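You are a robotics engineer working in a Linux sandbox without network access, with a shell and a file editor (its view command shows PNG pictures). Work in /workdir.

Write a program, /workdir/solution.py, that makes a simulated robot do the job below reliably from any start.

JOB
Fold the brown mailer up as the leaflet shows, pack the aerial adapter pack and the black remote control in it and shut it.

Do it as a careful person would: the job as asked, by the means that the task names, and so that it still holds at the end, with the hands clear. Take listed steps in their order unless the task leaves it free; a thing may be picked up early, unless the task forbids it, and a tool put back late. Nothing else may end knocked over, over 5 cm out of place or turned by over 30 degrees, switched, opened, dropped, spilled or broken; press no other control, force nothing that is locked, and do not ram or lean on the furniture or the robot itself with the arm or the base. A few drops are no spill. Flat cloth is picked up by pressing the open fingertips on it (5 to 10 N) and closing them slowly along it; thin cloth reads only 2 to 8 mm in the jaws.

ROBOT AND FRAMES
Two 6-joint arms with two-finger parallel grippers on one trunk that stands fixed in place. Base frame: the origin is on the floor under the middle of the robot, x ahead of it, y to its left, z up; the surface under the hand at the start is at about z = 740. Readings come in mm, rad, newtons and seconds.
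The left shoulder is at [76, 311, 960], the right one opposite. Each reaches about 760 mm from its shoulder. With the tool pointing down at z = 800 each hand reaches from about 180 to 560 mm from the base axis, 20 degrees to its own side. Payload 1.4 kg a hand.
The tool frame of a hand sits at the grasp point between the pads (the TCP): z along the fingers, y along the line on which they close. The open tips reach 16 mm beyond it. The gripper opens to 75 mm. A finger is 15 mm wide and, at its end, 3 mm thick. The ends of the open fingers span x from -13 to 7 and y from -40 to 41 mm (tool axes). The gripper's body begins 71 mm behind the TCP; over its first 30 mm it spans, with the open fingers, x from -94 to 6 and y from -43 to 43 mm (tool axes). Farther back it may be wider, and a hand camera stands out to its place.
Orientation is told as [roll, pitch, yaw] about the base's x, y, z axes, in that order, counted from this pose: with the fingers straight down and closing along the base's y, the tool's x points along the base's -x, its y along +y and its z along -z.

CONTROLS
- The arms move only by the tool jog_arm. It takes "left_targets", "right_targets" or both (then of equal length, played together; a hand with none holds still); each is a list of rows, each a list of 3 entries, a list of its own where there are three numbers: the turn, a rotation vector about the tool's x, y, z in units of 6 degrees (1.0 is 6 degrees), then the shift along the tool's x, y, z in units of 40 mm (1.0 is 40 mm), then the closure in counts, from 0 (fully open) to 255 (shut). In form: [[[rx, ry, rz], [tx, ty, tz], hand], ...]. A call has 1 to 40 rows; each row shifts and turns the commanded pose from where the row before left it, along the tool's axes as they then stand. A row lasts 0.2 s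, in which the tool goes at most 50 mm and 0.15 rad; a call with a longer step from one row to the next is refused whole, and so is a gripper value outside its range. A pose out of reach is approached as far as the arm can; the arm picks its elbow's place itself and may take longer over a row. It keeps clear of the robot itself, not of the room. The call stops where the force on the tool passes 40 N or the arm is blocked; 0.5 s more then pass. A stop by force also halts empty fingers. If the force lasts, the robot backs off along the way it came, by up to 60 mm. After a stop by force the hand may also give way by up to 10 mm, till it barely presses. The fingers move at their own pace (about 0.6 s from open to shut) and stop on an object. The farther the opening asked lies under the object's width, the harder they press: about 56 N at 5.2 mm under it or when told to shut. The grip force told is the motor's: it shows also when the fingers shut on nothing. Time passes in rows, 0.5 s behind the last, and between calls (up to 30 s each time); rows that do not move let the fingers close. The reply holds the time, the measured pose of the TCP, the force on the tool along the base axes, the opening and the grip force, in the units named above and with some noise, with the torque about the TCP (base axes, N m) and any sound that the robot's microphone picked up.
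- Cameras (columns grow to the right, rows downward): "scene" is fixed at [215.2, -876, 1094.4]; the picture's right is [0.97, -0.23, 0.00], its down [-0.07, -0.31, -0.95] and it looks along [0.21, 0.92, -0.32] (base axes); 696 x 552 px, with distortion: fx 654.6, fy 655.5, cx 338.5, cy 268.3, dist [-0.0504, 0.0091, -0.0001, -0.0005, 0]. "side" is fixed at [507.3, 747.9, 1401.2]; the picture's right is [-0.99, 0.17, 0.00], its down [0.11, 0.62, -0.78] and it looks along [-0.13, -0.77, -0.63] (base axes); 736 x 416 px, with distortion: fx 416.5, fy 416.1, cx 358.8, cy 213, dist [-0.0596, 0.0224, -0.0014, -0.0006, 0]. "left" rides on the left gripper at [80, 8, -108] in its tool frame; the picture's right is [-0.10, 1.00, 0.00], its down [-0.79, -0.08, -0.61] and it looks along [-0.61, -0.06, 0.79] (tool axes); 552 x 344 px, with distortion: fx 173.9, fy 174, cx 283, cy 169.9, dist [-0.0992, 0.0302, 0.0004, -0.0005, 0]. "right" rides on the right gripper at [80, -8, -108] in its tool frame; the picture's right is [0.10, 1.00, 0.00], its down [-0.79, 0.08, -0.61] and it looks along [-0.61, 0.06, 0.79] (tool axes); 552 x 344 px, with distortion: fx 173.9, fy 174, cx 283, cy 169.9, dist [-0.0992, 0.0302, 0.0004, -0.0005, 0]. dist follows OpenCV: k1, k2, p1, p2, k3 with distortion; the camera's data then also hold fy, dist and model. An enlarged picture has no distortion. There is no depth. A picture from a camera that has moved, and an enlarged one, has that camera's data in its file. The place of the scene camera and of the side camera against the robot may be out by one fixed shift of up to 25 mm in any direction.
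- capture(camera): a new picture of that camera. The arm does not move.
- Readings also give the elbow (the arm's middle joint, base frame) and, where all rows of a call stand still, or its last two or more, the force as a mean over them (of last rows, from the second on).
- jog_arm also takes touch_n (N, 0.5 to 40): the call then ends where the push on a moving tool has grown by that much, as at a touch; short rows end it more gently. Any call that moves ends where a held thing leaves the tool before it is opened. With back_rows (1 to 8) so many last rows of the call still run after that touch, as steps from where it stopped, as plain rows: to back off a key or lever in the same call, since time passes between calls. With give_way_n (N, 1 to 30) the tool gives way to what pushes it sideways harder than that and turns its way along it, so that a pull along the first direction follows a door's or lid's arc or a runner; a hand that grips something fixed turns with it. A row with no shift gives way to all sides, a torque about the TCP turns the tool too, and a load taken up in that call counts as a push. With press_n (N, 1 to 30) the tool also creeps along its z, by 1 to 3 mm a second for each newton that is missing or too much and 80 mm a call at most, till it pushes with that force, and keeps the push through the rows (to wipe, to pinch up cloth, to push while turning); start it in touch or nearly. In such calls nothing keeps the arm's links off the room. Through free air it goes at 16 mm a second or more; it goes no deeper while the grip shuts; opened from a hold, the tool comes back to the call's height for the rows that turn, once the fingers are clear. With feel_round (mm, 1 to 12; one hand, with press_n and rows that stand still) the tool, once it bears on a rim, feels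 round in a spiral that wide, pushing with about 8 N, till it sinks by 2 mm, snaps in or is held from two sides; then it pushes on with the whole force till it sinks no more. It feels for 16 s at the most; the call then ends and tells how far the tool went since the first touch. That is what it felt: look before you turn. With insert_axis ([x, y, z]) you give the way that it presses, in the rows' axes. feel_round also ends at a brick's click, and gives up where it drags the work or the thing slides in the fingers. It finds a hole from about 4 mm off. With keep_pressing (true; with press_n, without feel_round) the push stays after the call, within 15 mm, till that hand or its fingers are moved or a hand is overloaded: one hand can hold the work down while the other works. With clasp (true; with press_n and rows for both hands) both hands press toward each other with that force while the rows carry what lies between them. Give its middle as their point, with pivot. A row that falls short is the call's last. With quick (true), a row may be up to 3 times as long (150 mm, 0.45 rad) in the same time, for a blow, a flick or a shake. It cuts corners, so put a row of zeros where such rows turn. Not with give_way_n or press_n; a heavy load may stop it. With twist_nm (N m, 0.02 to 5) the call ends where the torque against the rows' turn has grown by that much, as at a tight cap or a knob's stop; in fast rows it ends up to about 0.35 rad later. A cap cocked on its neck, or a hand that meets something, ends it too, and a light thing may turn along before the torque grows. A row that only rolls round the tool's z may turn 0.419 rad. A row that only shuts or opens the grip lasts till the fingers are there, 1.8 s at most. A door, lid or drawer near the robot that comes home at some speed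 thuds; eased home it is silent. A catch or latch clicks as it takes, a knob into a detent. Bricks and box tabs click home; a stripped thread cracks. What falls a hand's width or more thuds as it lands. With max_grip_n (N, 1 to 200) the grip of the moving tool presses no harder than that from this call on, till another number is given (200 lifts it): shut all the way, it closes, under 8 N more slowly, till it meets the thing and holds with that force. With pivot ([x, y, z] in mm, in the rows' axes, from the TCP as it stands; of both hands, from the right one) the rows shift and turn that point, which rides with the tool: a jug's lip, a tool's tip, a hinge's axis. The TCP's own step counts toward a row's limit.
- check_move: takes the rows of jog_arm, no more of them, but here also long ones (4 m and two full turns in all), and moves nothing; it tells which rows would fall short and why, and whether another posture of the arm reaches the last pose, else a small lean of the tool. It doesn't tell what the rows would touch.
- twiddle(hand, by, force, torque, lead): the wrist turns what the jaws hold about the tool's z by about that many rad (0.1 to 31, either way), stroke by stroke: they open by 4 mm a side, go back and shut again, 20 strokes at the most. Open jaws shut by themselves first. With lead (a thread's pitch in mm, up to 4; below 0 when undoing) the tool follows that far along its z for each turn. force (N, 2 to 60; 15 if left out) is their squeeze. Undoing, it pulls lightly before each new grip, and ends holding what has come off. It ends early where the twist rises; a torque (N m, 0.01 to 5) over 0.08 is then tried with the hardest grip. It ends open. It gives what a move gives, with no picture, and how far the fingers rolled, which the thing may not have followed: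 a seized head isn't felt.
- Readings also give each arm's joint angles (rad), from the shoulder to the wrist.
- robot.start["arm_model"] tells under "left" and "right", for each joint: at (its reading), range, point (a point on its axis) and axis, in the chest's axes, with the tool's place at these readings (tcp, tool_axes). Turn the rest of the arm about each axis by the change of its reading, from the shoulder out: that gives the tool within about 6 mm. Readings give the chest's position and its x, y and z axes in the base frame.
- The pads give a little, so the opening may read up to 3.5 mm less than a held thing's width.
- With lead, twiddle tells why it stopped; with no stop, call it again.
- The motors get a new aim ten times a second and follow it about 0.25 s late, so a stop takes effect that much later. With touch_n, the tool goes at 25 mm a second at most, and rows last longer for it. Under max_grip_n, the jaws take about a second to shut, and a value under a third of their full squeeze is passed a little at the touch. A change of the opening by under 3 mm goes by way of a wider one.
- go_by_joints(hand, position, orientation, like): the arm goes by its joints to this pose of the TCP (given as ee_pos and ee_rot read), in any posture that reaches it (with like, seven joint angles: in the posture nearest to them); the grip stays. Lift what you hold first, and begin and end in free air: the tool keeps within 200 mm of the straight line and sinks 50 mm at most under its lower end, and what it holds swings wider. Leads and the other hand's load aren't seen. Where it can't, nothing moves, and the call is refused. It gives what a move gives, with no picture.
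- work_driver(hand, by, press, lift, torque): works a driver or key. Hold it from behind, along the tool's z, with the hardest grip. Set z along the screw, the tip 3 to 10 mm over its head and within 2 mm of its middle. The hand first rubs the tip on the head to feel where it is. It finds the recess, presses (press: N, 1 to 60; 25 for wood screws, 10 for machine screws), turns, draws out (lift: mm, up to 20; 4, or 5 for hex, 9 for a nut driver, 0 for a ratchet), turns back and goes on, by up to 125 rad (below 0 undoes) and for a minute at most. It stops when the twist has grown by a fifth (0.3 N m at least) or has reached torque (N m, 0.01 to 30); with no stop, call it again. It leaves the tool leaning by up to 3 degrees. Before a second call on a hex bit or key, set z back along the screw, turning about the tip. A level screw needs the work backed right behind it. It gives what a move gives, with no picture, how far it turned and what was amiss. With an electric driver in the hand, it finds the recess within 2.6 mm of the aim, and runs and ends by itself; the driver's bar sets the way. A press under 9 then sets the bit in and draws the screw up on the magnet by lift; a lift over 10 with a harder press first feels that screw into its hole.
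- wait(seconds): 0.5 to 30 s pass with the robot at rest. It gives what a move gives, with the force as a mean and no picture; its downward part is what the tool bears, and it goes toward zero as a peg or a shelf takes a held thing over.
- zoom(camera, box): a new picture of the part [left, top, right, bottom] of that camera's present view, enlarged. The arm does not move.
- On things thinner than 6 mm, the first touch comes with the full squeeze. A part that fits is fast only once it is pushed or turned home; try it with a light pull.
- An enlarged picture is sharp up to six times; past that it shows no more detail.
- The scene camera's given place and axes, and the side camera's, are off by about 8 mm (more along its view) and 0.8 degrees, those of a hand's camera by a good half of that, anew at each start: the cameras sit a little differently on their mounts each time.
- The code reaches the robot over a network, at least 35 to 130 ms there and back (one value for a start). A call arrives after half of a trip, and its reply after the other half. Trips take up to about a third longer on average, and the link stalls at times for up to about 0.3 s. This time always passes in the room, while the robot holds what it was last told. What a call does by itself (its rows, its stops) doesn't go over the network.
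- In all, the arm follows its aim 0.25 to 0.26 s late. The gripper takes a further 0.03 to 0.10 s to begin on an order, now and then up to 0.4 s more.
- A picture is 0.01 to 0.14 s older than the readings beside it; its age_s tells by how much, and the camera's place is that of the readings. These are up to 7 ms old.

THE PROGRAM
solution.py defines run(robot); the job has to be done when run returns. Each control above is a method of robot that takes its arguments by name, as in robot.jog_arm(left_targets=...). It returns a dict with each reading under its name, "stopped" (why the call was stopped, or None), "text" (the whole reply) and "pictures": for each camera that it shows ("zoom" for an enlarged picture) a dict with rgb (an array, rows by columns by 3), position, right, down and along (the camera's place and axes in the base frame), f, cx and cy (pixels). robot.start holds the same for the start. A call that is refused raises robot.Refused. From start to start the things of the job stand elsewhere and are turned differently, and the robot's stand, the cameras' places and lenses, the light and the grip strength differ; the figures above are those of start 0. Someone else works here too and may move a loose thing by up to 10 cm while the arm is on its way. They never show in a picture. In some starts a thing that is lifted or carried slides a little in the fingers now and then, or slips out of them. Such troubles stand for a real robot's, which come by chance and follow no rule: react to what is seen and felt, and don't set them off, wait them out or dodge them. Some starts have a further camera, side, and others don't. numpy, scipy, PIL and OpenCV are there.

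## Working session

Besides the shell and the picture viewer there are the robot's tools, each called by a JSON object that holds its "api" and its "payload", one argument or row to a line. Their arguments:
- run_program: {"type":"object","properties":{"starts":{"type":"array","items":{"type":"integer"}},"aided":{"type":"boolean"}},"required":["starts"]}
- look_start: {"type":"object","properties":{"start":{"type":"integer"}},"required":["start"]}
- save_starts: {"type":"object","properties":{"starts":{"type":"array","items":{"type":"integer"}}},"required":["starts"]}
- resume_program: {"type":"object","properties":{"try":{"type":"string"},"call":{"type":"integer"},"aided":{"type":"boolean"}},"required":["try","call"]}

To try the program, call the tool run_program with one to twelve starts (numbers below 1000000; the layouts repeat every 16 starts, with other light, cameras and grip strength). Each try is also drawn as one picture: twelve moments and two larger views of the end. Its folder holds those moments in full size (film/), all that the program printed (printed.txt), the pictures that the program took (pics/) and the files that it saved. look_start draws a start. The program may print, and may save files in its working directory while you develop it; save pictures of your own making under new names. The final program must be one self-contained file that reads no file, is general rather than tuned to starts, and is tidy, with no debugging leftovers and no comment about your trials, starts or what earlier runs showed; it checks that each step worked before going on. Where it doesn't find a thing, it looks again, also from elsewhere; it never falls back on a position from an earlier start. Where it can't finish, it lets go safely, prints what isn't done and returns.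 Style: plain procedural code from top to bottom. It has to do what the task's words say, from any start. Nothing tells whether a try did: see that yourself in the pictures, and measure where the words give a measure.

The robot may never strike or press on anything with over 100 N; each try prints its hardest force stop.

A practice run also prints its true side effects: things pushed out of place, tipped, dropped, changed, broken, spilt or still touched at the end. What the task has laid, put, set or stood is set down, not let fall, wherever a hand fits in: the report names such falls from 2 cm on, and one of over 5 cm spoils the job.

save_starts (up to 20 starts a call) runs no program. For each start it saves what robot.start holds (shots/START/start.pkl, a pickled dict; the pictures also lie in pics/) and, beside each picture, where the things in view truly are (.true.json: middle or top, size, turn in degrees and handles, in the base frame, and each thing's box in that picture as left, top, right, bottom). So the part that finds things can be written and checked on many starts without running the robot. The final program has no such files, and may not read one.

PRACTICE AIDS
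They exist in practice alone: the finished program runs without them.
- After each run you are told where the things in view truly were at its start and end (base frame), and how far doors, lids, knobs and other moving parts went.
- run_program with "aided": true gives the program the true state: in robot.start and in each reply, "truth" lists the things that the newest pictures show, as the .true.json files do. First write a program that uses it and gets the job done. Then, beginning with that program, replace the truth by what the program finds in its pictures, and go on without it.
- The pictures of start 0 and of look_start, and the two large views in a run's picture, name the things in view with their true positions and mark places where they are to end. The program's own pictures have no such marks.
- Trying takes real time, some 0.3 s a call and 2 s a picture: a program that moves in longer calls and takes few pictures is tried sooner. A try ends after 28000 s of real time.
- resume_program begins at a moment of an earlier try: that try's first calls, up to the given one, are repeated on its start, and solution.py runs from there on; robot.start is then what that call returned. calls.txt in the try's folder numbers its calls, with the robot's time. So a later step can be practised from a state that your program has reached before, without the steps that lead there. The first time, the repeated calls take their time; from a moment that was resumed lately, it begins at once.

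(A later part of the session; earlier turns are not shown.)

{"api": "run_program", "payload": {
  "starts": [136,137,138,139,140,141,142,143,144,145,146,147],
  "aided": false
}}

```text
start 136: the program ran to its end; ended at 594 s after 283 calls; force stops 0; side effects: none; picture: runs/109_start136/film.png
truly, at the start (base frame, mm): brown mailer middle [386.0, -33.0, 741.0], turned 15.0 degrees; aerial adapter pack middle [444.0, -325.0, 750.0], turned -4.0 degrees; brown mailer inside top [385.0, -30.0, 743.0], turned 15.0 degrees; black remote control middle [373.0, 340.0, 749.0], turned -91.0 degrees; brown mailer lid middle [340.0, 135.0, 741.0], turned to -0.0 degrees (shut 90.0, open 0.0); brown mailer tuck flap middle [318.0, 215.0, 741.0], turned to -0.0 degrees (shut 90.0, open 0.0); brown mailer right lid wing middle [441.0, 163.0, 741.0], turned to 0.0 degrees (shut 90.0, open 0.0); brown mailer left front ear middle [298.0, -147.0, 741.0], turned to -0.0 degrees (shut 90.0, open 0.0); brown mailer front wall middle [409.0, -118.0, 741.0], turned to 0.0 degrees (shut 90.0, open 0.0); brown mailer back wall middle [363.0, 52.0, 741.0], turned to -0.0 degrees (shut 90.0, open 0.0); brown mailer left lid wing middle [238.0, 107.0, 741.0], turned to 0.0 degrees (shut 90.0, open 0.0); brown mailer right back ear middle [474.0, 81.0, 741.0], turned to 0.0 degrees (shut 90.0, open 0.0); brown mailer left outer wall middle [265.0, -66.0, 741.0], turned to -0.0 degrees (shut 90.0, open 0.0); brown mailer left back ear middle [252.0, 20.0, 741.0], turned to 0.0 degrees (shut 90.0, open 0.0); brown mailer left wall top middle [232.0, -76.0, 741.0], turned to 0.0 degrees (shut 90.0, open 0.0); brown mailer right front ear middle [520.0, -87.0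, 741.0], turned to -0.0 degrees (shut 90.0, open 0.0)
truly, at the end (base frame, mm): brown mailer middle [441.0, 31.0, 741.0], turned -86.0 degrees; aerial adapter pack middle [445.0, 3.0, 753.0], turned 4.0 degrees; black remote control middle [444.0, 66.0, 752.0], turned -87.0 degrees; brown mailer left wall top middle [435.0, 121.0, 805.0], turned to 89.7 degrees (shut 90.0, open 0.0); brown mailer left front ear middle [403.0, 119.0, 772.0], turned to 89.5 degrees (shut 90.0, open 0.0); brown mailer left outer wall middle [435.0, 124.0, 773.0], turned to 89.5 degrees (shut 90.0, open 0.0); brown mailer left inner wall middle [435.0, 117.0, 774.0], turned to 89.6 degrees (shut 90.0, open 0.0); brown mailer left lid wing middle [439.0, 108.0, 780.0], turned to 103.3 degrees (shut 90.0, open 0.0); brown mailer left back ear middle [467.0, 123.0, 772.0], turned to 89.5 degrees (shut 90.0, open 0.0); brown mailer right wall top middle [446.0, -59.0, 805.0], turned to 90.3 degrees (shut 90.0, open 0.0); brown mailer right outer wall middle [446.0, -62.0, 773.0], turned to 89.5 degrees (shut 90.0, open 0.0); brown mailer lid middle [443.0, 31.0, 802.0], turned to 93.4 degrees (shut 90.0, open 0.0); brown mailer right inner wall middle [446.0, -55.0, 773.0], turned to 89.1 degrees (shut 90.0, open 0.0); brown mailer right lid wing middle [449.0, -45.0, 780.0], turned to 103.1 degrees (shut 90.0, open 0.0); brown mailer right back ear middle [478.0, -57.0, 772.0], turned to 89.5 degrees (shut 90.0, open 0.0); brown mailer front wall middle [383.0, 27.0, 773.0], turned to 88.2 degrees (shut 90.0, open 0.0)
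truly, parts that move: brown mailer lid turns from 90 (shut) to 0 (open) degrees: -0 at the start, -22.9 to 93.4 on the way, 93.4 at the end; brown mailer tuck flap turns from 90 (shut) to 0 (open) degrees: -0 at the start, -0 to 115.2 on the way, 85.9 at the end; brown mailer right lid wing turns from 90 (shut) to 0 (open) degrees: 0 at the start, -0.1 to 172 on the way, 103.1 at the end; brown mailer left front ear turns from 90 (shut) to 0 (open) degrees: -0 at the start, -31.8 to 172 on the way, 89.5 at the end; brown mailer front wall turns from 90 (shut) to 0 (open) degrees: 0 at the start, 0 to 150.4 on the way, 88.2 at the end; brown mailer back wall turns from 90 (shut) to 0 (open) degrees: -0 at the start, -0 to 159.6 on the way, 89 at the end; brown mailer left lid wing turns from 90 (shut) to 0 (open) degrees: 0 at the start, 0 to 172 on the way, 103.3 at the end; brown mailer right back ear turns from 90 (shut) to 0 (open) degrees: 0 at the start, -72.7 to 172 on the way, 89.5 at the end
The mailer is folded, packed and shut.

start 137: the program ran to its end; ended at 606 s after 286 calls; force stops 0; side effects: none; picture: runs/109_start137/film.png
truly, at the start (base frame, mm): brown mailer middle [336.0, -96.0, 741.0], turned -43.0 degrees; aerial adapter pack middle [240.0, -448.0, 750.0], turned -156.0 degrees; brown mailer inside top [339.0, -93.0, 743.0], turned -43.0 degrees; black remote control middle [331.0, 259.0, 749.0], turned 31.0 degrees; brown mailer left back ear middle [312.0, 46.0, 741.0], turned to 0.0 degrees (shut 90.0, open 0.0); brown mailer right front ear middle [360.0, -238.0, 741.0], turned to -0.0 degrees (shut 90.0, open 0.0); brown mailer left outer wall middle [245.0, -10.0, 741.0], turned to -0.0 degrees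 (shut 90.0, open 0.0); brown mailer left wall top middle [220.0, 14.0, 741.0], turned to 0.0 degrees (shut 90.0, open 0.0); brown mailer left inner wall middle [195.0, 37.0, 741.0], turned to 0.0 degrees (shut 90.0, open 0.0); brown mailer left lid wing middle [380.0, 103.0, 741.0], turned to 0.0 degrees (shut 90.0, open 0.0); brown mailer right inner wall middle [477.0, -230.0, 741.0], turned to 0.0 degrees (shut 90.0, open 0.0); brown mailer back wall middle [397.0, -32.0, 741.0], turned to -0.0 degrees (shut 90.0, open 0.0); brown mailer right wall top middle [452.0, -206.0, 741.0], turned to 0.0 degrees (shut 90.0, open 0.0); brown mailer left front ear middle [193.0, -80.0, 741.0], turned to -0.0 degrees (shut 90.0, open 0.0); brown mailer right outer wall middle [427.0, -182.0, 741.0], turned to -0.0 degrees (shut 90.0, open 0.0); brown mailer front wall middle [276.0, -160.0, 741.0], turned to 0.0 degrees (shut 90.0, open 0.0)
truly, at the end (base frame, mm): brown mailer middle [449.0, 42.0, 741.0], turned -84.0 degrees; aerial adapter pack middle [458.0, 14.0, 753.0], turned -173.0 degrees; brown mailer inside top [453.0, 42.0, 743.0], turned -84.0 degrees; black remote control middle [450.0, 75.0, 752.0], turned 96.0 degrees; brown mailer left wall top middle [440.0, 131.0, 804.0], turned to 90.6 degrees (shut 90.0, open 0.0); brown mailer left front ear middle [408.0, 128.0, 772.0], turned to 89.5 degrees (shut 90.0, open 0.0); brown mailer left outer wall middle [440.0, 135.0, 773.0], turned to 89.6 degrees (shut 90.0, open 0.0); brown mailer left inner wall middle [441.0, 128.0, 773.0], turned to 88.8 degrees (shut 90.0, open 0.0); brown mailer left lid wing middle [444.0, 118.0, 780.0], turned to 103.3 degrees (shut 90.0, open 0.0); brown mailer left back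 ear middle [472.0, 134.0, 772.0], turned to 89.5 degrees (shut 90.0, open 0.0); brown mailer right wall top middle [458.0, -48.0, 805.0], turned to 88.9 degrees (shut 90.0, open 0.0); brown mailer right front ear middle [426.0, -51.0, 772.0], turned to 89.5 degrees (shut 90.0, open 0.0); brown mailer lid middle [451.0, 42.0, 802.0], turned to 92.5 degrees (shut 90.0, open 0.0); brown mailer right outer wall middle [458.0, -51.0, 773.0], turned to 89.6 degrees (shut 90.0, open 0.0); brown mailer right inner wall middle [458.0, -44.0, 774.0], turned to 90.4 degrees (shut 90.0, open 0.0); brown mailer right lid wing middle [459.0, -34.0, 780.0], turned to 103.2 degrees (shut 90.0, open 0.0)
truly, parts that move: brown mailer left back ear turns from 90 (shut) to 0 (open) degrees: 0 at the start, -72.5 to 172 on the way, 89.5 at the end; brown mailer right front ear turns from 90 (shut) to 0 (open) degrees: -0 at the start, -36.9 to 172 on the way, 89.5 at the end; brown mailer left outer wall turns from 90 (shut) to 0 (open) degrees: -0 at the start, -0 to 90.5 on the way, 89.6 at the end; brown mailer left wall top turns from 90 (shut) to 0 (open) degrees: 0 at the start, 0 to 91.8 on the way, 90.6 at the end; brown mailer left inner wall turns from 90 (shut) to 0 (open) degrees: 0 at the start, 0 to 111.4 on the way, 88.8 at the end; brown mailer left lid wing turns from 90 (shut) to 0 (open) degrees: 0 at the start, 0 to 172 on the way, 103.3 at the end; brown mailer right inner wall turns from 90 (shut) to 0 (open) degrees: 0 at the start, 0 to 110.5 on the way, 90.4 at the end; brown mailer back wall turns from 90 (shut) to 0 (open) degrees: -0 at the start, -0 to 159.5 on the way, 89.9 at the end
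The mailer is folded, packed and shut.

start 138: the program ran to its end; ended at 101 s after 69 calls; force stops 0; side effects: none; picture: runs/109_start138/film.png
truly, at the start (base frame, mm): brown mailer middle [457.0, -85.0, 741.0], turned -66.0 degrees; aerial adapter pack middle [386.0, -381.0, 750.0], turned -29.0 degrees; brown mailer inside top [461.0, -83.0, 743.0], turned -66.0 degrees; black remote control middle [559.0, 201.0, 749.0], turned -6.0 degrees; brown mailer right front ear middle [426.0, -225.0, 741.0], turned to -0.0 degrees (shut 90.0, open 0.0); brown mailer front wall middle [377.0, -121.0, 741.0], turned to 0.0 degrees (shut 90.0, open 0.0); brown mailer right outer wall middle [509.0, -199.0, 741.0], turned to -0.0 degrees (shut 90.0, open 0.0); brown mailer right wall top middle [523.0, -231.0, 741.0], turned to 0.0 degrees (shut 90.0, open 0.0); brown mailer right inner wall middle [537.0, -262.0, 741.0], turned to 0.0 degrees (shut 90.0, open 0.0); brown mailer left front ear middle [331.0, -16.0, 741.0], turned to -0.0 degrees (shut 90.0, open 0.0); brown mailer right back ear middle [583.0, -154.0, 741.0], turned to 0.0 degrees (shut 90.0, open 0.0); brown mailer left outer wall middle [406.0, 29.0, 741.0], turned to -0.0 degrees (shut 90.0, open 0.0); brown mailer back wall middle [537.0, -49.0, 741.0], turned to -0.0 degrees (shut 90.0, open 0.0); brown mailer left wall top middle [391.0, 61.0, 741.0], turned to 0.0 degrees (shut 90.0, open 0.0); brown mailer left inner wall middle [377.0, 92.0, 741.0], turned to 0.0 degrees (shut 90.0, open 0.0); brown mailer left back ear middle [489.0, 56.0, 741.0], turned to 0.0 degrees (shut 90.0, open 0.0)
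truly, at the end (base frame, mm): brown mailer middle [457.0, -85.0, 741.0], turned -66.0 degrees; aerial adapter pack middle [403.0, -426.0, 750.0], turned 1.0 degrees; brown mailer inside top [461.0, -83.0, 743.0], turned -66.0 degrees; black remote control middle [647.0, 204.0, 749.0], turned -1.0 degrees; brown mailer right front ear middle [426.0, -225.0, 741.0], turned to -0.0 degrees (shut 90.0, open 0.0); brown mailer right wall top middle [523.0, -231.0, 741.0], turned to 0.0 degrees (shut 90.0, open 0.0); brown mailer right inner wall middle [537.0, -262.0, 741.0], turned to 0.0 degrees (shut 90.0, open 0.0); brown mailer front wall middle [377.0, -121.0, 741.0], turned to 0.0 degrees (shut 90.0, open 0.0); brown mailer right outer wall middle [509.0, -199.0, 741.0], turned to -0.0 degrees (shut 90.0, open 0.0); brown mailer left inner wall middle [377.0, 92.0, 741.0], turned to 0.0 degrees (shut 90.0, open 0.0); brown mailer left wall top middle [391.0, 61.0, 741.0], turned to 0.0 degrees (shut 90.0, open 0.0); brown mailer left outer wall middle [406.0, 29.0, 741.0], turned to -0.0 degrees (shut 90.0, open 0.0); brown mailer right back ear middle [583.0, -154.0, 741.0], turned to 0.0 degrees (shut 90.0, open 0.0); brown mailer left back ear middle [489.0, 56.0, 741.0], turned to 0.0 degrees (shut 90.0, open 0.0); brown mailer left front ear middle [331.0, -16.0, 741.0], turned to -0.0 degrees (shut 90.0, open 0.0); brown mailer left lid wing middle [573.0, 83.0, 741.0], turned to 0.0 degrees (shut 90.0, open 0.0)
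truly, parts that move: brown mailer right front ear turns from 90 (shut) to 0 (open) degrees: -0 at the start, -0 to -0 on the way, -0 at the end; brown mailer front wall turns from 90 (shut) to 0 (open) degrees: 0 at the start, 0 to 0 on the way, 0 at the end; brown mailer right outer wall turns from 90 (shut) to 0 (open) degrees: -0 at the start, -0 to -0 on the way, -0 at the end; brown mailer right wall top turns from 90 (shut) to 0 (open) degrees: 0 at the start, 0 to 0 on the way, 0 at the end; brown mailer right inner wall turns from 90 (shut) to 0 (open) degrees: 0 at the start, 0 to 0 on the way, 0 at the end; brown mailer left front ear turns from 90 (shut) to 0 (open) degrees: -0 at the start, -0 to -0 on the way, -0 at the end; brown mailer right back ear turns from 90 (shut) to 0 (open) degrees: 0 at the start, 0 to 0 on the way, 0 at the end; brown mailer left outer wall turns from 90 (shut) to 0 (open) degrees: -0 at the start, -0 to -0 on the way, -0 at the end
Stopped, as the black remote control could not be gripped. Not done: find and clear the mailer, fold the back wall, fold the front wall, fold the ears in, roll the side walls, pack the things, shut the lid.

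start 139: the program ran to its end; ended at 627 s after 278 calls; force stops 0; side effects: none; picture: runs/109_start139/film.png
truly, at the start (base frame, mm): brown mailer middle [510.0, 5.0, 741.0], turned 68.0 degrees; aerial adapter pack middle [588.0, -366.0, 750.0], turned 134.0 degrees; brown mailer inside top [506.0, 7.0, 743.0], turned 68.0 degrees; black remote control middle [426.0, 299.0, 749.0], turned -35.0 degrees; brown mailer tuck flap middle [271.0, 100.0, 741.0], turned to -0.0 degrees (shut 90.0, open 0.0); brown mailer lid middle [348.0, 70.0, 741.0], turned to -0.0 degrees (shut 90.0, open 0.0); brown mailer left lid wing middle [308.0, -28.0, 741.0], turned to 0.0 degrees (shut 90.0, open 0.0); brown mailer right lid wing middle [386.0, 168.0, 741.0], turned to 0.0 degrees (shut 90.0, open 0.0); brown mailer back wall middle [428.0, 38.0, 741.0], turned to -0.0 degrees (shut 90.0, open 0.0); brown mailer left back ear middle [387.0, -70.0, 741.0], turned to 0.0 degrees (shut 90.0, open 0.0); brown mailer right back ear middle [472.0, 144.0, 741.0], turned to 0.0 degrees (shut 90.0, open 0.0); brown mailer left outer wall middle [464.0, -111.0, 741.0], turned to -0.0 degrees (shut 90.0, open 0.0); brown mailer left wall top middle [451.0, -143.0, 741.0], turned to 0.0 degrees (shut 90.0, open 0.0); brown mailer right outer wall middle [556.0, 121.0, 741.0], turned to -0.0 degrees (shut 90.0, open 0.0); brown mailer left inner wall middle [438.0, -175.0, 741.0], turned to 0.0 degrees (shut 90.0, open 0.0); brown mailer right wall top middle [569.0, 154.0, 741.0], turned to 0.0 degrees (shut 90.0, open 0.0)
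truly, at the end (base frame, mm): brown mailer middle [433.0, 28.0, 741.0], turned -84.0 degrees; aerial adapter pack middle [442.0, -1.0, 753.0], turned -172.0 degrees; brown mailer inside top [437.0, 29.0, 743.0], turned -84.0 degrees; black remote control middle [437.0, 67.0, 752.0], turned -86.0 degrees; brown mailer left wall top middle [423.0, 118.0, 805.0], turned to 89.4 degrees (shut 90.0, open 0.0); brown mailer left outer wall middle [423.0, 121.0, 773.0], turned to 89.5 degrees (shut 90.0, open 0.0); brown mailer left front ear middle [392.0, 114.0, 772.0], turned to 89.5 degrees (shut 90.0, open 0.0); brown mailer left inner wall middle [424.0, 114.0, 774.0], turned to 90.0 degrees (shut 90.0, open 0.0); brown mailer left lid wing middle [429.0, 105.0, 780.0], turned to 103.3 degrees (shut 90.0, open 0.0); brown mailer left back ear middle [455.0, 121.0, 772.0], turned to 89.5 degrees (shut 90.0, open 0.0); brown mailer right wall top middle [442.0, -62.0, 805.0], turned to 89.4 degrees (shut 90.0, open 0.0); brown mailer right front ear middle [410.0, -65.0, 772.0], turned to 89.5 degrees (shut 90.0, open 0.0); brown mailer right outer wall middle [443.0, -65.0, 773.0], turned to 89.5 degrees (shut 90.0, open 0.0); brown mailer right inner wall middle [442.0, -58.0, 774.0], turned to 89.9 degrees (shut 90.0, open 0.0); brown mailer right lid wing middle [445.0, -48.0, 780.0], turned to 103.1 degrees (shut 90.0, open 0.0); brown mailer lid middle [436.0, 28.0, 802.0], turned to 94.0 degrees (shut 90.0, open 0.0)
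truly, parts that move: brown mailer tuck flap turns from 90 (shut) to 0 (open) degrees: -0 at the start, -0 to 114.7 on the way, 85.3 at the end; brown mailer lid turns from 90 (shut) to 0 (open) degrees: -0 at the start, -22.8 to 94 on the way, 94 at the end; brown mailer left lid wing turns from 90 (shut) to 0 (open) degrees: 0 at the start, -0.7 to 172 on the way, 103.3 at the end; brown mailer right lid wing turns from 90 (shut) to 0 (open) degrees: 0 at the start, 0 to 172 on the way, 103.1 at the end; brown mailer back wall turns from 90 (shut) to 0 (open) degrees: -0 at the start, -0 to 159.3 on the way, 88.4 at the end; brown mailer left back ear turns from 90 (shut) to 0 (open) degrees: 0 at the start, -71.6 to 172 on the way, 89.5 at the end; brown mailer right back ear turns from 90 (shut) to 0 (open) degrees: 0 at the start, -71.6 to 172 on the way, 89.5 at the end; brown mailer left outer wall turns from 90 (shut) to 0 (open) degrees: -0 at the start, -0 to 90.3 on the way, 89.5 at the end
The mailer is folded, packed and shut.

start 140: the program ran to its end; ended at 587 s after 269 calls; force stops 0; side effects: none; picture: runs/109_start140/film.png
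truly, at the start (base frame, mm): brown mailer middle [396.0, -84.0, 741.0], turned -135.0 degrees; aerial adapter pack middle [425.0, -437.0, 750.0], turned 87.0 degrees; brown mailer inside top [399.0, -87.0, 743.0], turned -135.0 degrees; black remote control middle [555.0, 219.0, 749.0], turned 101.0 degrees; brown mailer right lid wing middle [447.0, -282.0, 741.0], turned to 0.0 degrees (shut 90.0, open 0.0); white light guide middle [582.0, 760.0, 752.0], turned -90.0 degrees; brown mailer right inner wall middle [260.0, -223.0, 741.0], turned to 0.0 degrees (shut 90.0, open 0.0); brown mailer right back ear middle [377.0, -227.0, 741.0], turned to 0.0 degrees (shut 90.0, open 0.0); brown mailer right wall top middle [284.0, -198.0, 741.0], turned to 0.0 degrees (shut 90.0, open 0.0)
truly, at the end (base frame, mm): brown mailer middle [446.0, 38.0, 741.0], turned -86.0 degrees; aerial adapter pack middle [449.0, 9.0, 753.0], turned -176.0 degrees; brown mailer inside top [450.0, 39.0, 743.0], turned -86.0 degrees; black remote control middle [449.0, 71.0, 752.0], turned 93.0 degrees; brown mailer left wall top middle [440.0, 128.0, 805.0], turned to 89.9 degrees (shut 90.0, open 0.0); brown mailer left front ear middle [408.0, 126.0, 772.0], turned to 89.5 degrees (shut 90.0, open 0.0); brown mailer left outer wall middle [440.0, 132.0, 773.0], turned to 89.6 degrees (shut 90.0, open 0.0); brown mailer left inner wall middle [440.0, 125.0, 774.0], turned to 89.5 degrees (shut 90.0, open 0.0); brown mailer left lid wing middle [442.0, 115.0, 780.0], turned to 103.3 degrees (shut 90.0, open 0.0); brown mailer left back ear middle [471.0, 131.0, 771.0], turned to 89.5 degrees (shut 90.0, open 0.0); brown mailer right wall top middle [453.0, -52.0, 805.0], turned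 to 89.8 degrees (shut 90.0, open 0.0); brown mailer right front ear middle [421.0, -54.0, 772.0], turned to 89.5 degrees (shut 90.0, open 0.0); brown mailer lid middle [448.0, 38.0, 802.0], turned to 91.9 degrees (shut 90.0, open 0.0); brown mailer right outer wall middle [453.0, -55.0, 773.0], turned to 89.6 degrees (shut 90.0, open 0.0); brown mailer right inner wall middle [453.0, -48.0, 774.0], turned to 89.5 degrees (shut 90.0, open 0.0); brown mailer right lid wing middle [454.0, -38.0, 780.0], turned to 103.2 degrees (shut 90.0, open 0.0)
truly, parts that move: brown mailer right lid wing turns from 90 (shut) to 0 (open) degrees: 0 at the start, 0 to 172 on the way, 103.2 at the end; brown mailer right inner wall turns from 90 (shut) to 0 (open) degrees: 0 at the start, 0 to 110.8 on the way, 89.5 at the end; brown mailer right back ear turns from 90 (shut) to 0 (open) degrees: 0 at the start, -75.6 to 172 on the way, 89.5 at the end; brown mailer right wall top turns from 90 (shut) to 0 (open) degrees: 0 at the start, 0 to 90.8 on the way, 89.8 at the end; brown mailer right outer wall turns from 90 (shut) to 0 (open) degrees: -0 at the start, -0 to 90.4 on the way, 89.6 at the end; brown mailer right front ear turns from 90 (shut) to 0 (open) degrees: -0 at the start, -31.4 to 172 on the way, 89.5 at the end; brown mailer back wall turns from 90 (shut) to 0 (open) degrees: -0 at the start, -0 to 160.4 on the way, 90.5 at the end; brown mailer lid turns from 90 (shut) to 0 (open) degrees: -0 at the start, -22.9 to 91.9 on the way, 91.9 at the end
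The mailer is folded, packed and shut.

start 141: the program ran to its end; ended at 741 s after 343 calls; force stops 1, the hardest at 42 N; side effects: none; picture: runs/109_start141/film.png
truly, at the start (base frame, mm): brown mailer middle [414.0, -37.0, 741.0], turned -101.0 degrees; aerial adapter pack middle [419.0, -401.0, 750.0], turned 83.0 degrees; brown mailer inside top [418.0, -37.0, 743.0], turned -101.0 degrees; black remote control middle [520.0, 355.0, 749.0], turned 134.0 degrees; brown mailer right wall top middle [383.0, -193.0, 741.0], turned to 0.0 degrees (shut 90.0, open 0.0); brown mailer right outer wall middle [390.0, -159.0, 741.0], turned to -0.0 degrees (shut 90.0, open 0.0); brown mailer right inner wall middle [377.0, -227.0, 741.0], turned to 0.0 degrees (shut 90.0, open 0.0); brown mailer right front ear middle [307.0, -133.0, 741.0], turned to -0.0 degrees (shut 90.0, open 0.0); brown mailer right back ear middle [477.0, -166.0, 741.0], turned to 0.0 degrees (shut 90.0, open 0.0); brown mailer front wall middle [328.0, -20.0, 741.0], turned to 0.0 degrees (shut 90.0, open 0.0); brown mailer back wall middle [501.0, -54.0, 741.0], turned to -0.0 degrees (shut 90.0, open 0.0); brown mailer right lid wing middle [565.0, -174.0, 741.0], turned to 0.0 degrees (shut 90.0, open 0.0); brown mailer lid middle [585.0, -70.0, 741.0], turned to -0.0 degrees (shut 90.0, open 0.0); brown mailer left front ear middle [351.0, 93.0, 741.0], turned to -0.0 degrees (shut 90.0, open 0.0); brown mailer left outer wall middle [438.0, 86.0, 741.0], turned to -0.0 degrees (shut 90.0, open 0.0); brown mailer left back ear middle [521.0, 59.0, 741.0], turned to 0.0 degrees (shut 90.0, open 0.0)
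truly, at the end (base frame, mm): brown mailer middle [437.0, 22.0, 741.0], turned -85.0 degrees; aerial adapter pack middle [445.0, -5.0, 753.0], turned -174.0 degrees; black remote control middle [435.0, 58.0, 752.0], turned 94.0 degrees; brown mailer left wall top middle [429.0, 112.0, 805.0], turned to 87.6 degrees (shut 90.0, open 0.0); brown mailer left front ear middle [397.0, 109.0, 772.0], turned to 89.5 degrees (shut 90.0, open 0.0); brown mailer left outer wall middle [429.0, 115.0, 773.0], turned to 89.6 degrees (shut 90.0, open 0.0); brown mailer left inner wall middle [429.0, 108.0, 774.0], turned to 91.7 degrees (shut 90.0, open 0.0); brown mailer left lid wing middle [433.0, 99.0, 780.0], turned to 103.3 degrees (shut 90.0, open 0.0); brown mailer left back ear middle [461.0, 114.0, 772.0], turned to 89.5 degrees (shut 90.0, open 0.0); brown mailer right wall top middle [444.0, -68.0, 805.0], turned to 89.3 degrees (shut 90.0, open 0.0); brown mailer right front ear middle [412.0, -71.0, 772.0], turned to 89.5 degrees (shut 90.0, open 0.0); brown mailer right outer wall middle [445.0, -71.0, 773.0], turned to 89.6 degrees (shut 90.0, open 0.0); brown mailer right inner wall middle [444.0, -64.0, 774.0], turned to 90.0 degrees (shut 90.0, open 0.0); brown mailer right lid wing middle [446.0, -54.0, 780.0], turned to 103.1 degrees (shut 90.0, open 0.0); brown mailer lid middle [439.0, 22.0, 802.0], turned to 93.0 degrees (shut 90.0, open 0.0); brown mailer right back ear middle [476.0, -65.0, 772.0], turned to 89.5 degrees (shut 90.0, open 0.0)
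truly, parts that move: brown mailer right wall top turns from 90 (shut) to 0 (open) degrees: 0 at the start, 0 to 90.3 on the way, 89.3 at the end; brown mailer right outer wall turns from 90 (shut) to 0 (open) degrees: -0 at the start, -0 to 90.4 on the way, 89.6 at the end; brown mailer right inner wall turns from 90 (shut) to 0 (open) degrees: 0 at the start, 0 to 111.8 on the way, 90 at the end; brown mailer right front ear turns from 90 (shut) to 0 (open) degrees: -0 at the start, -34 to 172 on the way, 89.5 at the end; brown mailer right back ear turns from 90 (shut) to 0 (open) degrees: 0 at the start, -62.3 to 172 on the way, 89.5 at the end; brown mailer front wall turns from 90 (shut) to 0 (open) degrees: 0 at the start, 0 to 151.1 on the way, 89 at the end; brown mailer back wall turns from 90 (shut) to 0 (open) degrees: -0 at the start, -0 to 156.8 on the way, 89.4 at the end; brown mailer right lid wing turns from 90 (shut) to 0 (open) degrees: 0 at the start, 0 to 172 on the way, 103.1 at the end
The mailer is folded, packed and shut.

start 142: the program ran to its end; ended at 591 s after 278 calls; force stops 0; side effects: none; picture: runs/109_start142/film.png
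truly, at the start (base frame, mm): brown mailer middle [355.0, -57.0, 741.0], turned 44.0 degrees; aerial adapter pack middle [488.0, -237.0, 750.0], turned -8.0 degrees; brown mailer inside top [353.0, -54.0, 743.0], turned 44.0 degrees; black remote control middle [441.0, 274.0, 749.0], turned -105.0 degrees; brown mailer left front ear middle [333.0, -199.0, 741.0], turned to -0.0 degrees (shut 90.0, open 0.0); brown mailer right lid wing middle [310.0, 142.0, 741.0], turned to 0.0 degrees (shut 90.0, open 0.0); brown mailer right back ear middle [378.0, 85.0, 741.0], turned to 0.0 degrees (shut 90.0, open 0.0); brown mailer lid middle [234.0, 69.0, 741.0], turned to -0.0 degrees (shut 90.0, open 0.0); brown mailer left outer wall middle [265.0, -144.0, 741.0], turned to -0.0 degrees (shut 90.0, open 0.0); brown mailer front wall middle [416.0, -120.0, 741.0], turned to 0.0 degrees (shut 90.0, open 0.0); brown mailer back wall middle [294.0, 6.0, 741.0], turned to -0.0 degrees (shut 90.0, open 0.0); brown mailer left wall top middle [240.0, -168.0, 741.0], turned to 0.0 degrees (shut 90.0, open 0.0); brown mailer left inner wall middle [215.0, -192.0, 741.0], turned to 0.0 degrees (shut 90.0, open 0.0); brown mailer tuck flap middle [177.0, 128.0, 741.0], turned to -0.0 degrees (shut 90.0, open 0.0); brown mailer right outer wall middle [445.0, 30.0, 741.0], turned to -0.0 degrees (shut 90.0, open 0.0); brown mailer right wall top middle [471.0, 54.0, 741.0], turned to 0.0 degrees (shut 90.0, open 0.0)
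truly, at the end (base frame, mm): brown mailer middle [449.0, 39.0, 741.0], turned -85.0 degrees; aerial adapter pack middle [453.0, 8.0, 753.0], turned 5.0 degrees; brown mailer inside top [453.0, 39.0, 743.0], turned -85.0 degrees; black remote control middle [450.0, 73.0, 752.0], turned -86.0 degrees; brown mailer left wall top middle [441.0, 129.0, 805.0], turned to 89.6 degrees (shut 90.0, open 0.0); brown mailer left front ear middle [409.0, 126.0, 772.0], turned to 89.5 degrees (shut 90.0, open 0.0); brown mailer left outer wall middle [441.0, 132.0, 773.0], turned to 89.6 degrees (shut 90.0, open 0.0); brown mailer left inner wall middle [441.0, 125.0, 774.0], turned to 89.7 degrees (shut 90.0, open 0.0); brown mailer left lid wing middle [446.0, 116.0, 780.0], turned to 103.3 degrees (shut 90.0, open 0.0); brown mailer left back ear middle [473.0, 131.0, 772.0], turned to 89.5 degrees (shut 90.0, open 0.0); brown mailer right wall top middle [456.0, -51.0, 805.0], turned to 88.7 degrees (shut 90.0, open 0.0); brown mailer right front ear middle [424.0, -54.0, 772.0], turned to 89.5 degrees (shut 90.0, open 0.0); brown mailer lid middle [451.0, 39.0, 802.0], turned to 93.4 degrees (shut 90.0, open 0.0); brown mailer right outer wall middle [456.0, -54.0, 773.0], turned to 89.6 degrees (shut 90.0, open 0.0); brown mailer right inner wall middle [456.0, -47.0, 774.0], turned to 90.7 degrees (shut 90.0, open 0.0); brown mailer right lid wing middle [458.0, -37.0, 780.0], turned to 103.2 degrees (shut 90.0, open 0.0)
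truly, parts that move: brown mailer left front ear turns from 90 (shut) to 0 (open) degrees: -0 at the start, -32.6 to 172 on the way, 89.5 at the end; brown mailer right lid wing turns from 90 (shut) to 0 (open) degrees: 0 at the start, 0 to 172 on the way, 103.2 at the end; brown mailer right back ear turns from 90 (shut) to 0 (open) degrees: 0 at the start, -74.1 to 172 on the way, 89.5 at the end; brown mailer lid turns from 90 (shut) to 0 (open) degrees: -0 at the start, -22.4 to 93.4 on the way, 93.4 at the end; brown mailer left outer wall turns from 90 (shut) to 0 (open) degrees: -0 at the start, -0 to 90.2 on the way, 89.6 at the end; brown mailer front wall turns from 90 (shut) to 0 (open) degrees: 0 at the start, 0 to 150.7 on the way, 88.6 at the end; brown mailer back wall turns from 90 (shut) to 0 (open) degrees: -0 at the start, -0 to 160 on the way, 89 at the end; brown mailer left wall top turns from 90 (shut) to 0 (open) degrees: 0 at the start, 0 to 90.6 on the way, 89.6 at the end
The mailer is folded, packed and shut.

start 143: the program ran to its end; ended at 654 s after 290 calls; force stops 0; side effects: none; picture: runs/109_start143/film.png
truly, at the start (base frame, mm): brown mailer middle [297.0, -20.0, 741.0], turned -88.0 degrees; aerial adapter pack middle [283.0, -416.0, 750.0], turned 65.0 degrees; brown mailer inside top [301.0, -20.0, 743.0], turned -88.0 degrees; black remote control middle [354.0, 287.0, 749.0], turned -84.0 degrees; brown mailer right inner wall middle [306.0, -214.0, 741.0], turned to 0.0 degrees (shut 90.0, open 0.0); brown mailer right wall top middle [304.0, -179.0, 741.0], turned to 0.0 degrees (shut 90.0, open 0.0); brown mailer left outer wall middle [292.0, 105.0, 741.0], turned to -0.0 degrees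 (shut 90.0, open 0.0); brown mailer right outer wall middle [303.0, -145.0, 741.0], turned to -0.0 degrees (shut 90.0, open 0.0); brown mailer left front ear middle [206.0, 91.0, 741.0], turned to -0.0 degrees (shut 90.0, open 0.0); brown mailer right back ear middle [389.0, -131.0, 741.0], turned to 0.0 degrees (shut 90.0, open 0.0); brown mailer left wall top middle [290.0, 140.0, 741.0], turned to 0.0 degrees (shut 90.0, open 0.0); brown mailer front wall middle [210.0, -24.0, 741.0], turned to 0.0 degrees (shut 90.0, open 0.0); brown mailer left back ear middle [379.0, 99.0, 741.0], turned to 0.0 degrees (shut 90.0, open 0.0); brown mailer left inner wall middle [289.0, 174.0, 741.0], turned to 0.0 degrees (shut 90.0, open 0.0); brown mailer back wall middle [385.0, -16.0, 741.0], turned to -0.0 degrees (shut 90.0, open 0.0); brown mailer right front ear middle [216.0, -138.0, 741.0], turned to -0.0 degrees (shut 90.0, open 0.0)
truly, at the end (base frame, mm): brown mailer middle [449.0, 37.0, 741.0], turned -86.0 degrees; aerial adapter pack middle [444.0, 4.0, 753.0], turned -175.0 degrees; black remote control middle [451.0, 70.0, 752.0], turned -87.0 degrees; brown mailer left wall top middle [442.0, 127.0, 805.0], turned to 89.7 degrees (shut 90.0, open 0.0); brown mailer left front ear middle [410.0, 125.0, 772.0], turned to 89.5 degrees (shut 90.0, open 0.0); brown mailer left outer wall middle [442.0, 131.0, 773.0], turned to 89.6 degrees (shut 90.0, open 0.0); brown mailer left inner wall middle [442.0, 124.0, 774.0], turned to 89.6 degrees (shut 90.0, open 0.0); brown mailer left lid wing middle [444.0, 114.0, 780.0], turned to 103.3 degrees (shut 90.0, open 0.0); brown mailer left back ear middle [473.0, 130.0, 771.0], turned to 89.5 degrees (shut 90.0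, open 0.0); brown mailer right wall top middle [456.0, -52.0, 805.0], turned to 89.4 degrees (shut 90.0, open 0.0); brown mailer right front ear middle [424.0, -55.0, 772.0], turned to 89.5 degrees (shut 90.0, open 0.0); brown mailer lid middle [449.0, 38.0, 802.0], turned to 91.3 degrees (shut 90.0, open 0.0); brown mailer right outer wall middle [456.0, -56.0, 773.0], turned to 89.6 degrees (shut 90.0, open 0.0); brown mailer right inner wall middle [455.0, -49.0, 774.0], turned to 89.9 degrees (shut 90.0, open 0.0); brown mailer right lid wing middle [456.0, -39.0, 780.0], turned to 103.2 degrees (shut 90.0, open 0.0); brown mailer front wall middle [392.0, 33.0, 773.0], turned to 89.2 degrees (shut 90.0, open 0.0)
truly, parts that move: brown mailer right inner wall turns from 90 (shut) to 0 (open) degrees: 0 at the start, 0 to 111.7 on the way, 89.9 at the end; brown mailer right wall top turns from 90 (shut) to 0 (open) degrees: 0 at the start, 0 to 90.4 on the way, 89.4 at the end; brown mailer left outer wall turns from 90 (shut) to 0 (open) degrees: -0 at the start, -0 to 90.1 on the way, 89.6 at the end; brown mailer right outer wall turns from 90 (shut) to 0 (open) degrees: -0 at the start, -0 to 90.1 on the way, 89.6 at the end; brown mailer left front ear turns from 90 (shut) to 0 (open) degrees: -0 at the start, -33.9 to 172 on the way, 89.5 at the end; brown mailer right back ear turns from 90 (shut) to 0 (open) degrees: 0 at the start, -73.9 to 172 on the way, 89.5 at the end; brown mailer left wall top turns from 90 (shut) to 0 (open) degrees: 0 at the start, -0.1 to 90.7 on the way, 89.7 at the end; brown mailer front wall turns from 90 (shut) to 0 (open) degrees: 0 at the start, 0 to 151 on the way, 89.2 at the end
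The mailer is folded, packed and shut.

start 144: the program ran to its end; ended at 600 s after 269 calls; force stops 1, the hardest at 40 N; side effects: none; picture: runs/109_start144/film.png
truly, at the start (base frame, mm): brown mailer middle [388.0, 44.0, 741.0], turned 121.0 degrees; aerial adapter pack middle [436.0, -421.0, 750.0], turned 39.0 degrees; brown mailer inside top [385.0, 42.0, 743.0], turned 121.0 degrees; black remote control middle [423.0, 341.0, 749.0], turned -9.0 degrees; brown mailer left lid wing middle [292.0, -136.0, 741.0], turned to 0.0 degrees (shut 90.0, open 0.0); brown mailer left back ear middle [373.0, -99.0, 741.0], turned to 0.0 degrees (shut 90.0, open 0.0); brown mailer lid middle [238.0, -45.0, 741.0], turned to -0.0 degrees (shut 90.0, open 0.0); brown mailer back wall middle [313.0, -1.0, 741.0], turned to -0.0 degrees (shut 90.0, open 0.0); brown mailer right outer wall middle [324.0, 151.0, 741.0], turned to -0.0 degrees (shut 90.0, open 0.0); brown mailer right wall top middle [306.0, 181.0, 741.0], turned to 0.0 degrees (shut 90.0, open 0.0); brown mailer left outer wall middle [452.0, -63.0, 741.0], turned to -0.0 degrees (shut 90.0, open 0.0); brown mailer tuck flap middle [167.0, -88.0, 741.0], turned to -0.0 degrees (shut 90.0, open 0.0); brown mailer right inner wall middle [289.0, 211.0, 741.0], turned to 0.0 degrees (shut 90.0, open 0.0); brown mailer right back ear middle [255.0, 98.0, 741.0], turned to 0.0 degrees (shut 90.0, open 0.0); brown mailer left wall top middle [470.0, -93.0, 741.0], turned to 0.0 degrees (shut 90.0, open 0.0); brown mailer left inner wall middle [488.0, -123.0, 741.0], turned to 0.0 degrees (shut 90.0, open 0.0)
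truly, at the end (base frame, mm): brown mailer middle [443.0, 30.0, 741.0], turned -85.0 degrees; aerial adapter pack middle [445.0, 1.0, 753.0], turned 6.0 degrees; brown mailer inside top [447.0, 30.0, 743.0], turned -85.0 degrees; brown mailer left wall top middle [435.0, 119.0, 805.0], turned to 90.2 degrees (shut 90.0, open 0.0); brown mailer left front ear middle [403.0, 116.0, 772.0], turned to 89.5 degrees (shut 90.0, open 0.0); brown mailer left outer wall middle [435.0, 123.0, 773.0], turned to 89.6 degrees (shut 90.0, open 0.0); brown mailer left inner wall middle [435.0, 116.0, 774.0], turned to 89.1 degrees (shut 90.0, open 0.0); brown mailer left lid wing middle [438.0, 106.0, 780.0], turned to 103.3 degrees (shut 90.0, open 0.0); brown mailer left back ear middle [466.0, 122.0, 771.0], turned to 89.5 degrees (shut 90.0, open 0.0); brown mailer right wall top middle [451.0, -60.0, 804.0], turned to 91.3 degrees (shut 90.0, open 0.0); brown mailer right outer wall middle [452.0, -64.0, 773.0], turned to 89.6 degrees (shut 90.0, open 0.0); brown mailer right inner wall middle [451.0, -56.0, 773.0], turned to 88.0 degrees (shut 90.0, open 0.0); brown mailer right lid wing middle [451.0, -47.0, 780.0], turned to 103.1 degrees (shut 90.0, open 0.0); brown mailer lid middle [444.0, 30.0, 802.0], turned to 91.7 degrees (shut 90.0, open 0.0); brown mailer right back ear middle [482.0, -57.0, 771.0], turned to 89.5 degrees (shut 90.0, open 0.0); brown mailer front wall middle [386.0, 24.0, 773.0], turned to 88.6 degrees (shut 90.0, open 0.0)
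truly, parts that move: brown mailer left lid wing turns from 90 (shut) to 0 (open) degrees: 0 at the start, 0 to 172 on the way, 103.3 at the end; brown mailer left back ear turns from 90 (shut) to 0 (open) degrees: 0 at the start, -71.5 to 172 on the way, 89.5 at the end; brown mailer lid turns from 90 (shut) to 0 (open) degrees: -0 at the start, -22.8 to 91.7 on the way, 91.7 at the end; brown mailer back wall turns from 90 (shut) to 0 (open) degrees: -0 at the start, -0 to 159.2 on the way, 90.7 at the end; brown mailer right outer wall turns from 90 (shut) to 0 (open) degrees: -0 at the start, -0 to 90.4 on the way, 89.6 at the end; brown mailer right wall top turns from 90 (shut) to 0 (open) degrees: 0 at the start, 0 to 92.1 on the way, 91.3 at the end; brown mailer left outer wall turns from 90 (shut) to 0 (open) degrees: -0 at the start, -0 to 90.3 on the way, 89.6 at the end; brown mailer tuck flap turns from 90 (shut) to 0 (open) degrees: -0 at the start, -0 to 115.2 on the way, 87.8 at the end
The mailer is folded, packed and shut.

start 145: the program ran to its end; ended at 620 s after 275 calls; force stops 0; side effects: none; picture: runs/109_start145/film.png
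truly, at the start (base frame, mm): brown mailer middle [410.0, -27.0, 741.0], turned -64.0 degrees; aerial adapter pack middle [354.0, -286.0, 750.0], turned -69.0 degrees; brown mailer inside top [413.0, -25.0, 743.0], turned -64.0 degrees; black remote control middle [441.0, 231.0, 749.0], turned 148.0 degrees; brown mailer left inner wall middle [326.0, 149.0, 741.0], turned to 0.0 degrees (shut 90.0, open 0.0); brown mailer left wall top middle [341.0, 118.0, 741.0], turned to 0.0 degrees (shut 90.0, open 0.0); brown mailer front wall middle [330.0, -64.0, 741.0], turned to 0.0 degrees (shut 90.0, open 0.0); brown mailer left outer wall middle [356.0, 86.0, 741.0], turned to -0.0 degrees (shut 90.0, open 0.0); brown mailer right front ear middle [381.0, -168.0, 741.0], turned to -0.0 degrees (shut 90.0, open 0.0); brown mailer left back ear middle [438.0, 115.0, 741.0], turned to 0.0 degrees (shut 90.0, open 0.0); brown mailer left front ear middle [282.0, 40.0, 741.0], turned to -0.0 degrees (shut 90.0, open 0.0); brown mailer right outer wall middle [463.0, -139.0, 741.0], turned to -0.0 degrees (shut 90.0, open 0.0); brown mailer left lid wing middle [522.0, 144.0, 741.0], turned to 0.0 degrees (shut 90.0, open 0.0); brown mailer right wall top middle [478.0, -171.0, 741.0], turned to 0.0 degrees (shut 90.0, open 0.0); brown mailer back wall middle [489.0, 11.0, 741.0], turned to -0.0 degrees (shut 90.0, open 0.0); brown mailer right inner wall middle [493.0, -202.0, 741.0], turned to 0.0 degrees (shut 90.0, open 0.0)
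truly, at the end (base frame, mm): brown mailer middle [442.0, 37.0, 741.0], turned -86.0 degrees; aerial adapter pack middle [445.0, 9.0, 753.0], turned 4.0 degrees; brown mailer inside top [446.0, 37.0, 743.0], turned -86.0 degrees; black remote control middle [445.0, 71.0, 752.0], turned 93.0 degrees; brown mailer left wall top middle [435.0, 127.0, 805.0], turned to 89.3 degrees (shut 90.0, open 0.0); brown mailer left front ear middle [404.0, 125.0, 772.0], turned to 89.5 degrees (shut 90.0, open 0.0); brown mailer left outer wall middle [435.0, 130.0, 773.0], turned to 89.6 degrees (shut 90.0, open 0.0); brown mailer left inner wall middle [436.0, 123.0, 774.0], turned to 90.0 degrees (shut 90.0, open 0.0); brown mailer left lid wing middle [439.0, 114.0, 780.0], turned to 103.3 degrees (shut 90.0, open 0.0); brown mailer left back ear middle [467.0, 129.0, 772.0], turned to 89.5 degrees (shut 90.0, open 0.0); brown mailer right wall top middle [448.0, -53.0, 805.0], turned to 89.8 degrees (shut 90.0, open 0.0); brown mailer lid middle [444.0, 37.0, 802.0], turned to 92.5 degrees (shut 90.0, open 0.0); brown mailer right front ear middle [416.0, -55.0, 772.0], turned to 89.5 degrees (shut 90.0, open 0.0); brown mailer right outer wall middle [448.0, -56.0, 773.0], turned to 89.6 degrees (shut 90.0, open 0.0); brown mailer right inner wall middle [448.0, -49.0, 774.0], turned to 89.5 degrees (shut 90.0, open 0.0); brown mailer front wall middle [385.0, 33.0, 773.0], turned to 88.9 degrees (shut 90.0, open 0.0)
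truly, parts that move: brown mailer left inner wall turns from 90 (shut) to 0 (open) degrees: 0 at the start, 0 to 111.9 on the way, 90 at the end; brown mailer left wall top turns from 90 (shut) to 0 (open) degrees: 0 at the start, 0 to 90.9 on the way, 89.3 at the end; brown mailer front wall turns from 90 (shut) to 0 (open) degrees: 0 at the start, 0 to 151.2 on the way, 88.9 at the end; brown mailer left outer wall turns from 90 (shut) to 0 (open) degrees: -0 at the start, -0 to 90.5 on the way, 89.6 at the end; brown mailer right front ear turns from 90 (shut) to 0 (open) degrees: -0 at the start, -34.6 to 172 on the way, 89.5 at the end; brown mailer left back ear turns from 90 (shut) to 0 (open) degrees: 0 at the start, -54.7 to 172 on the way, 89.5 at the end; brown mailer left front ear turns from 90 (shut) to 0 (open) degrees: -0 at the start, -34.6 to 172 on the way, 89.5 at the end; brown mailer right outer wall turns from 90 (shut) to 0 (open) degrees: -0 at the start, -0 to 90 on the way, 89.6 at the end
The mailer is folded, packed and shut.

start 146: the program ran to its end; ended at 633 s after 287 calls; force stops 0; side effects: none; picture: runs/109_start146/film.png
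truly, at the start (base frame, mm): brown mailer middle [319.0, 28.0, 741.0], turned -71.0 degrees; aerial adapter pack middle [335.0, -336.0, 750.0], turned -42.0 degrees; brown mailer inside top [323.0, 29.0, 743.0], turned -71.0 degrees; black remote control middle [403.0, 321.0, 749.0], turned -102.0 degrees; brown mailer left back ear middle [363.0, 165.0, 741.0], turned to 0.0 degrees (shut 90.0, open 0.0); brown mailer left outer wall middle [278.0, 146.0, 741.0], turned to -0.0 degrees (shut 90.0, open 0.0); brown mailer left wall top middle [267.0, 178.0, 741.0], turned to 0.0 degrees (shut 90.0, open 0.0); brown mailer left lid wing middle [450.0, 185.0, 741.0], turned to 0.0 degrees (shut 90.0, open 0.0); brown mailer left inner wall middle [255.0, 211.0, 741.0], turned to 0.0 degrees (shut 90.0, open 0.0); brown mailer back wall middle [403.0, 57.0, 741.0], turned to -0.0 degrees (shut 90.0, open 0.0); brown mailer lid middle [484.0, 85.0, 741.0], turned to -0.0 degrees (shut 90.0, open 0.0); brown mailer right front ear middle [276.0, -110.0, 741.0], turned to -0.0 degrees (shut 90.0, open 0.0); brown mailer left front ear middle [200.0, 107.0, 741.0], turned to -0.0 degrees (shut 90.0, open 0.0); brown mailer right outer wall middle [361.0, -90.0, 741.0], turned to -0.0 degrees (shut 90.0, open 0.0); brown mailer front wall middle [237.0, -1.0, 741.0], turned to 0.0 degrees (shut 90.0, open 0.0); brown mailer right wall top middle [372.0, -123.0, 741.0], turned to 0.0 degrees (shut 90.0, open 0.0)
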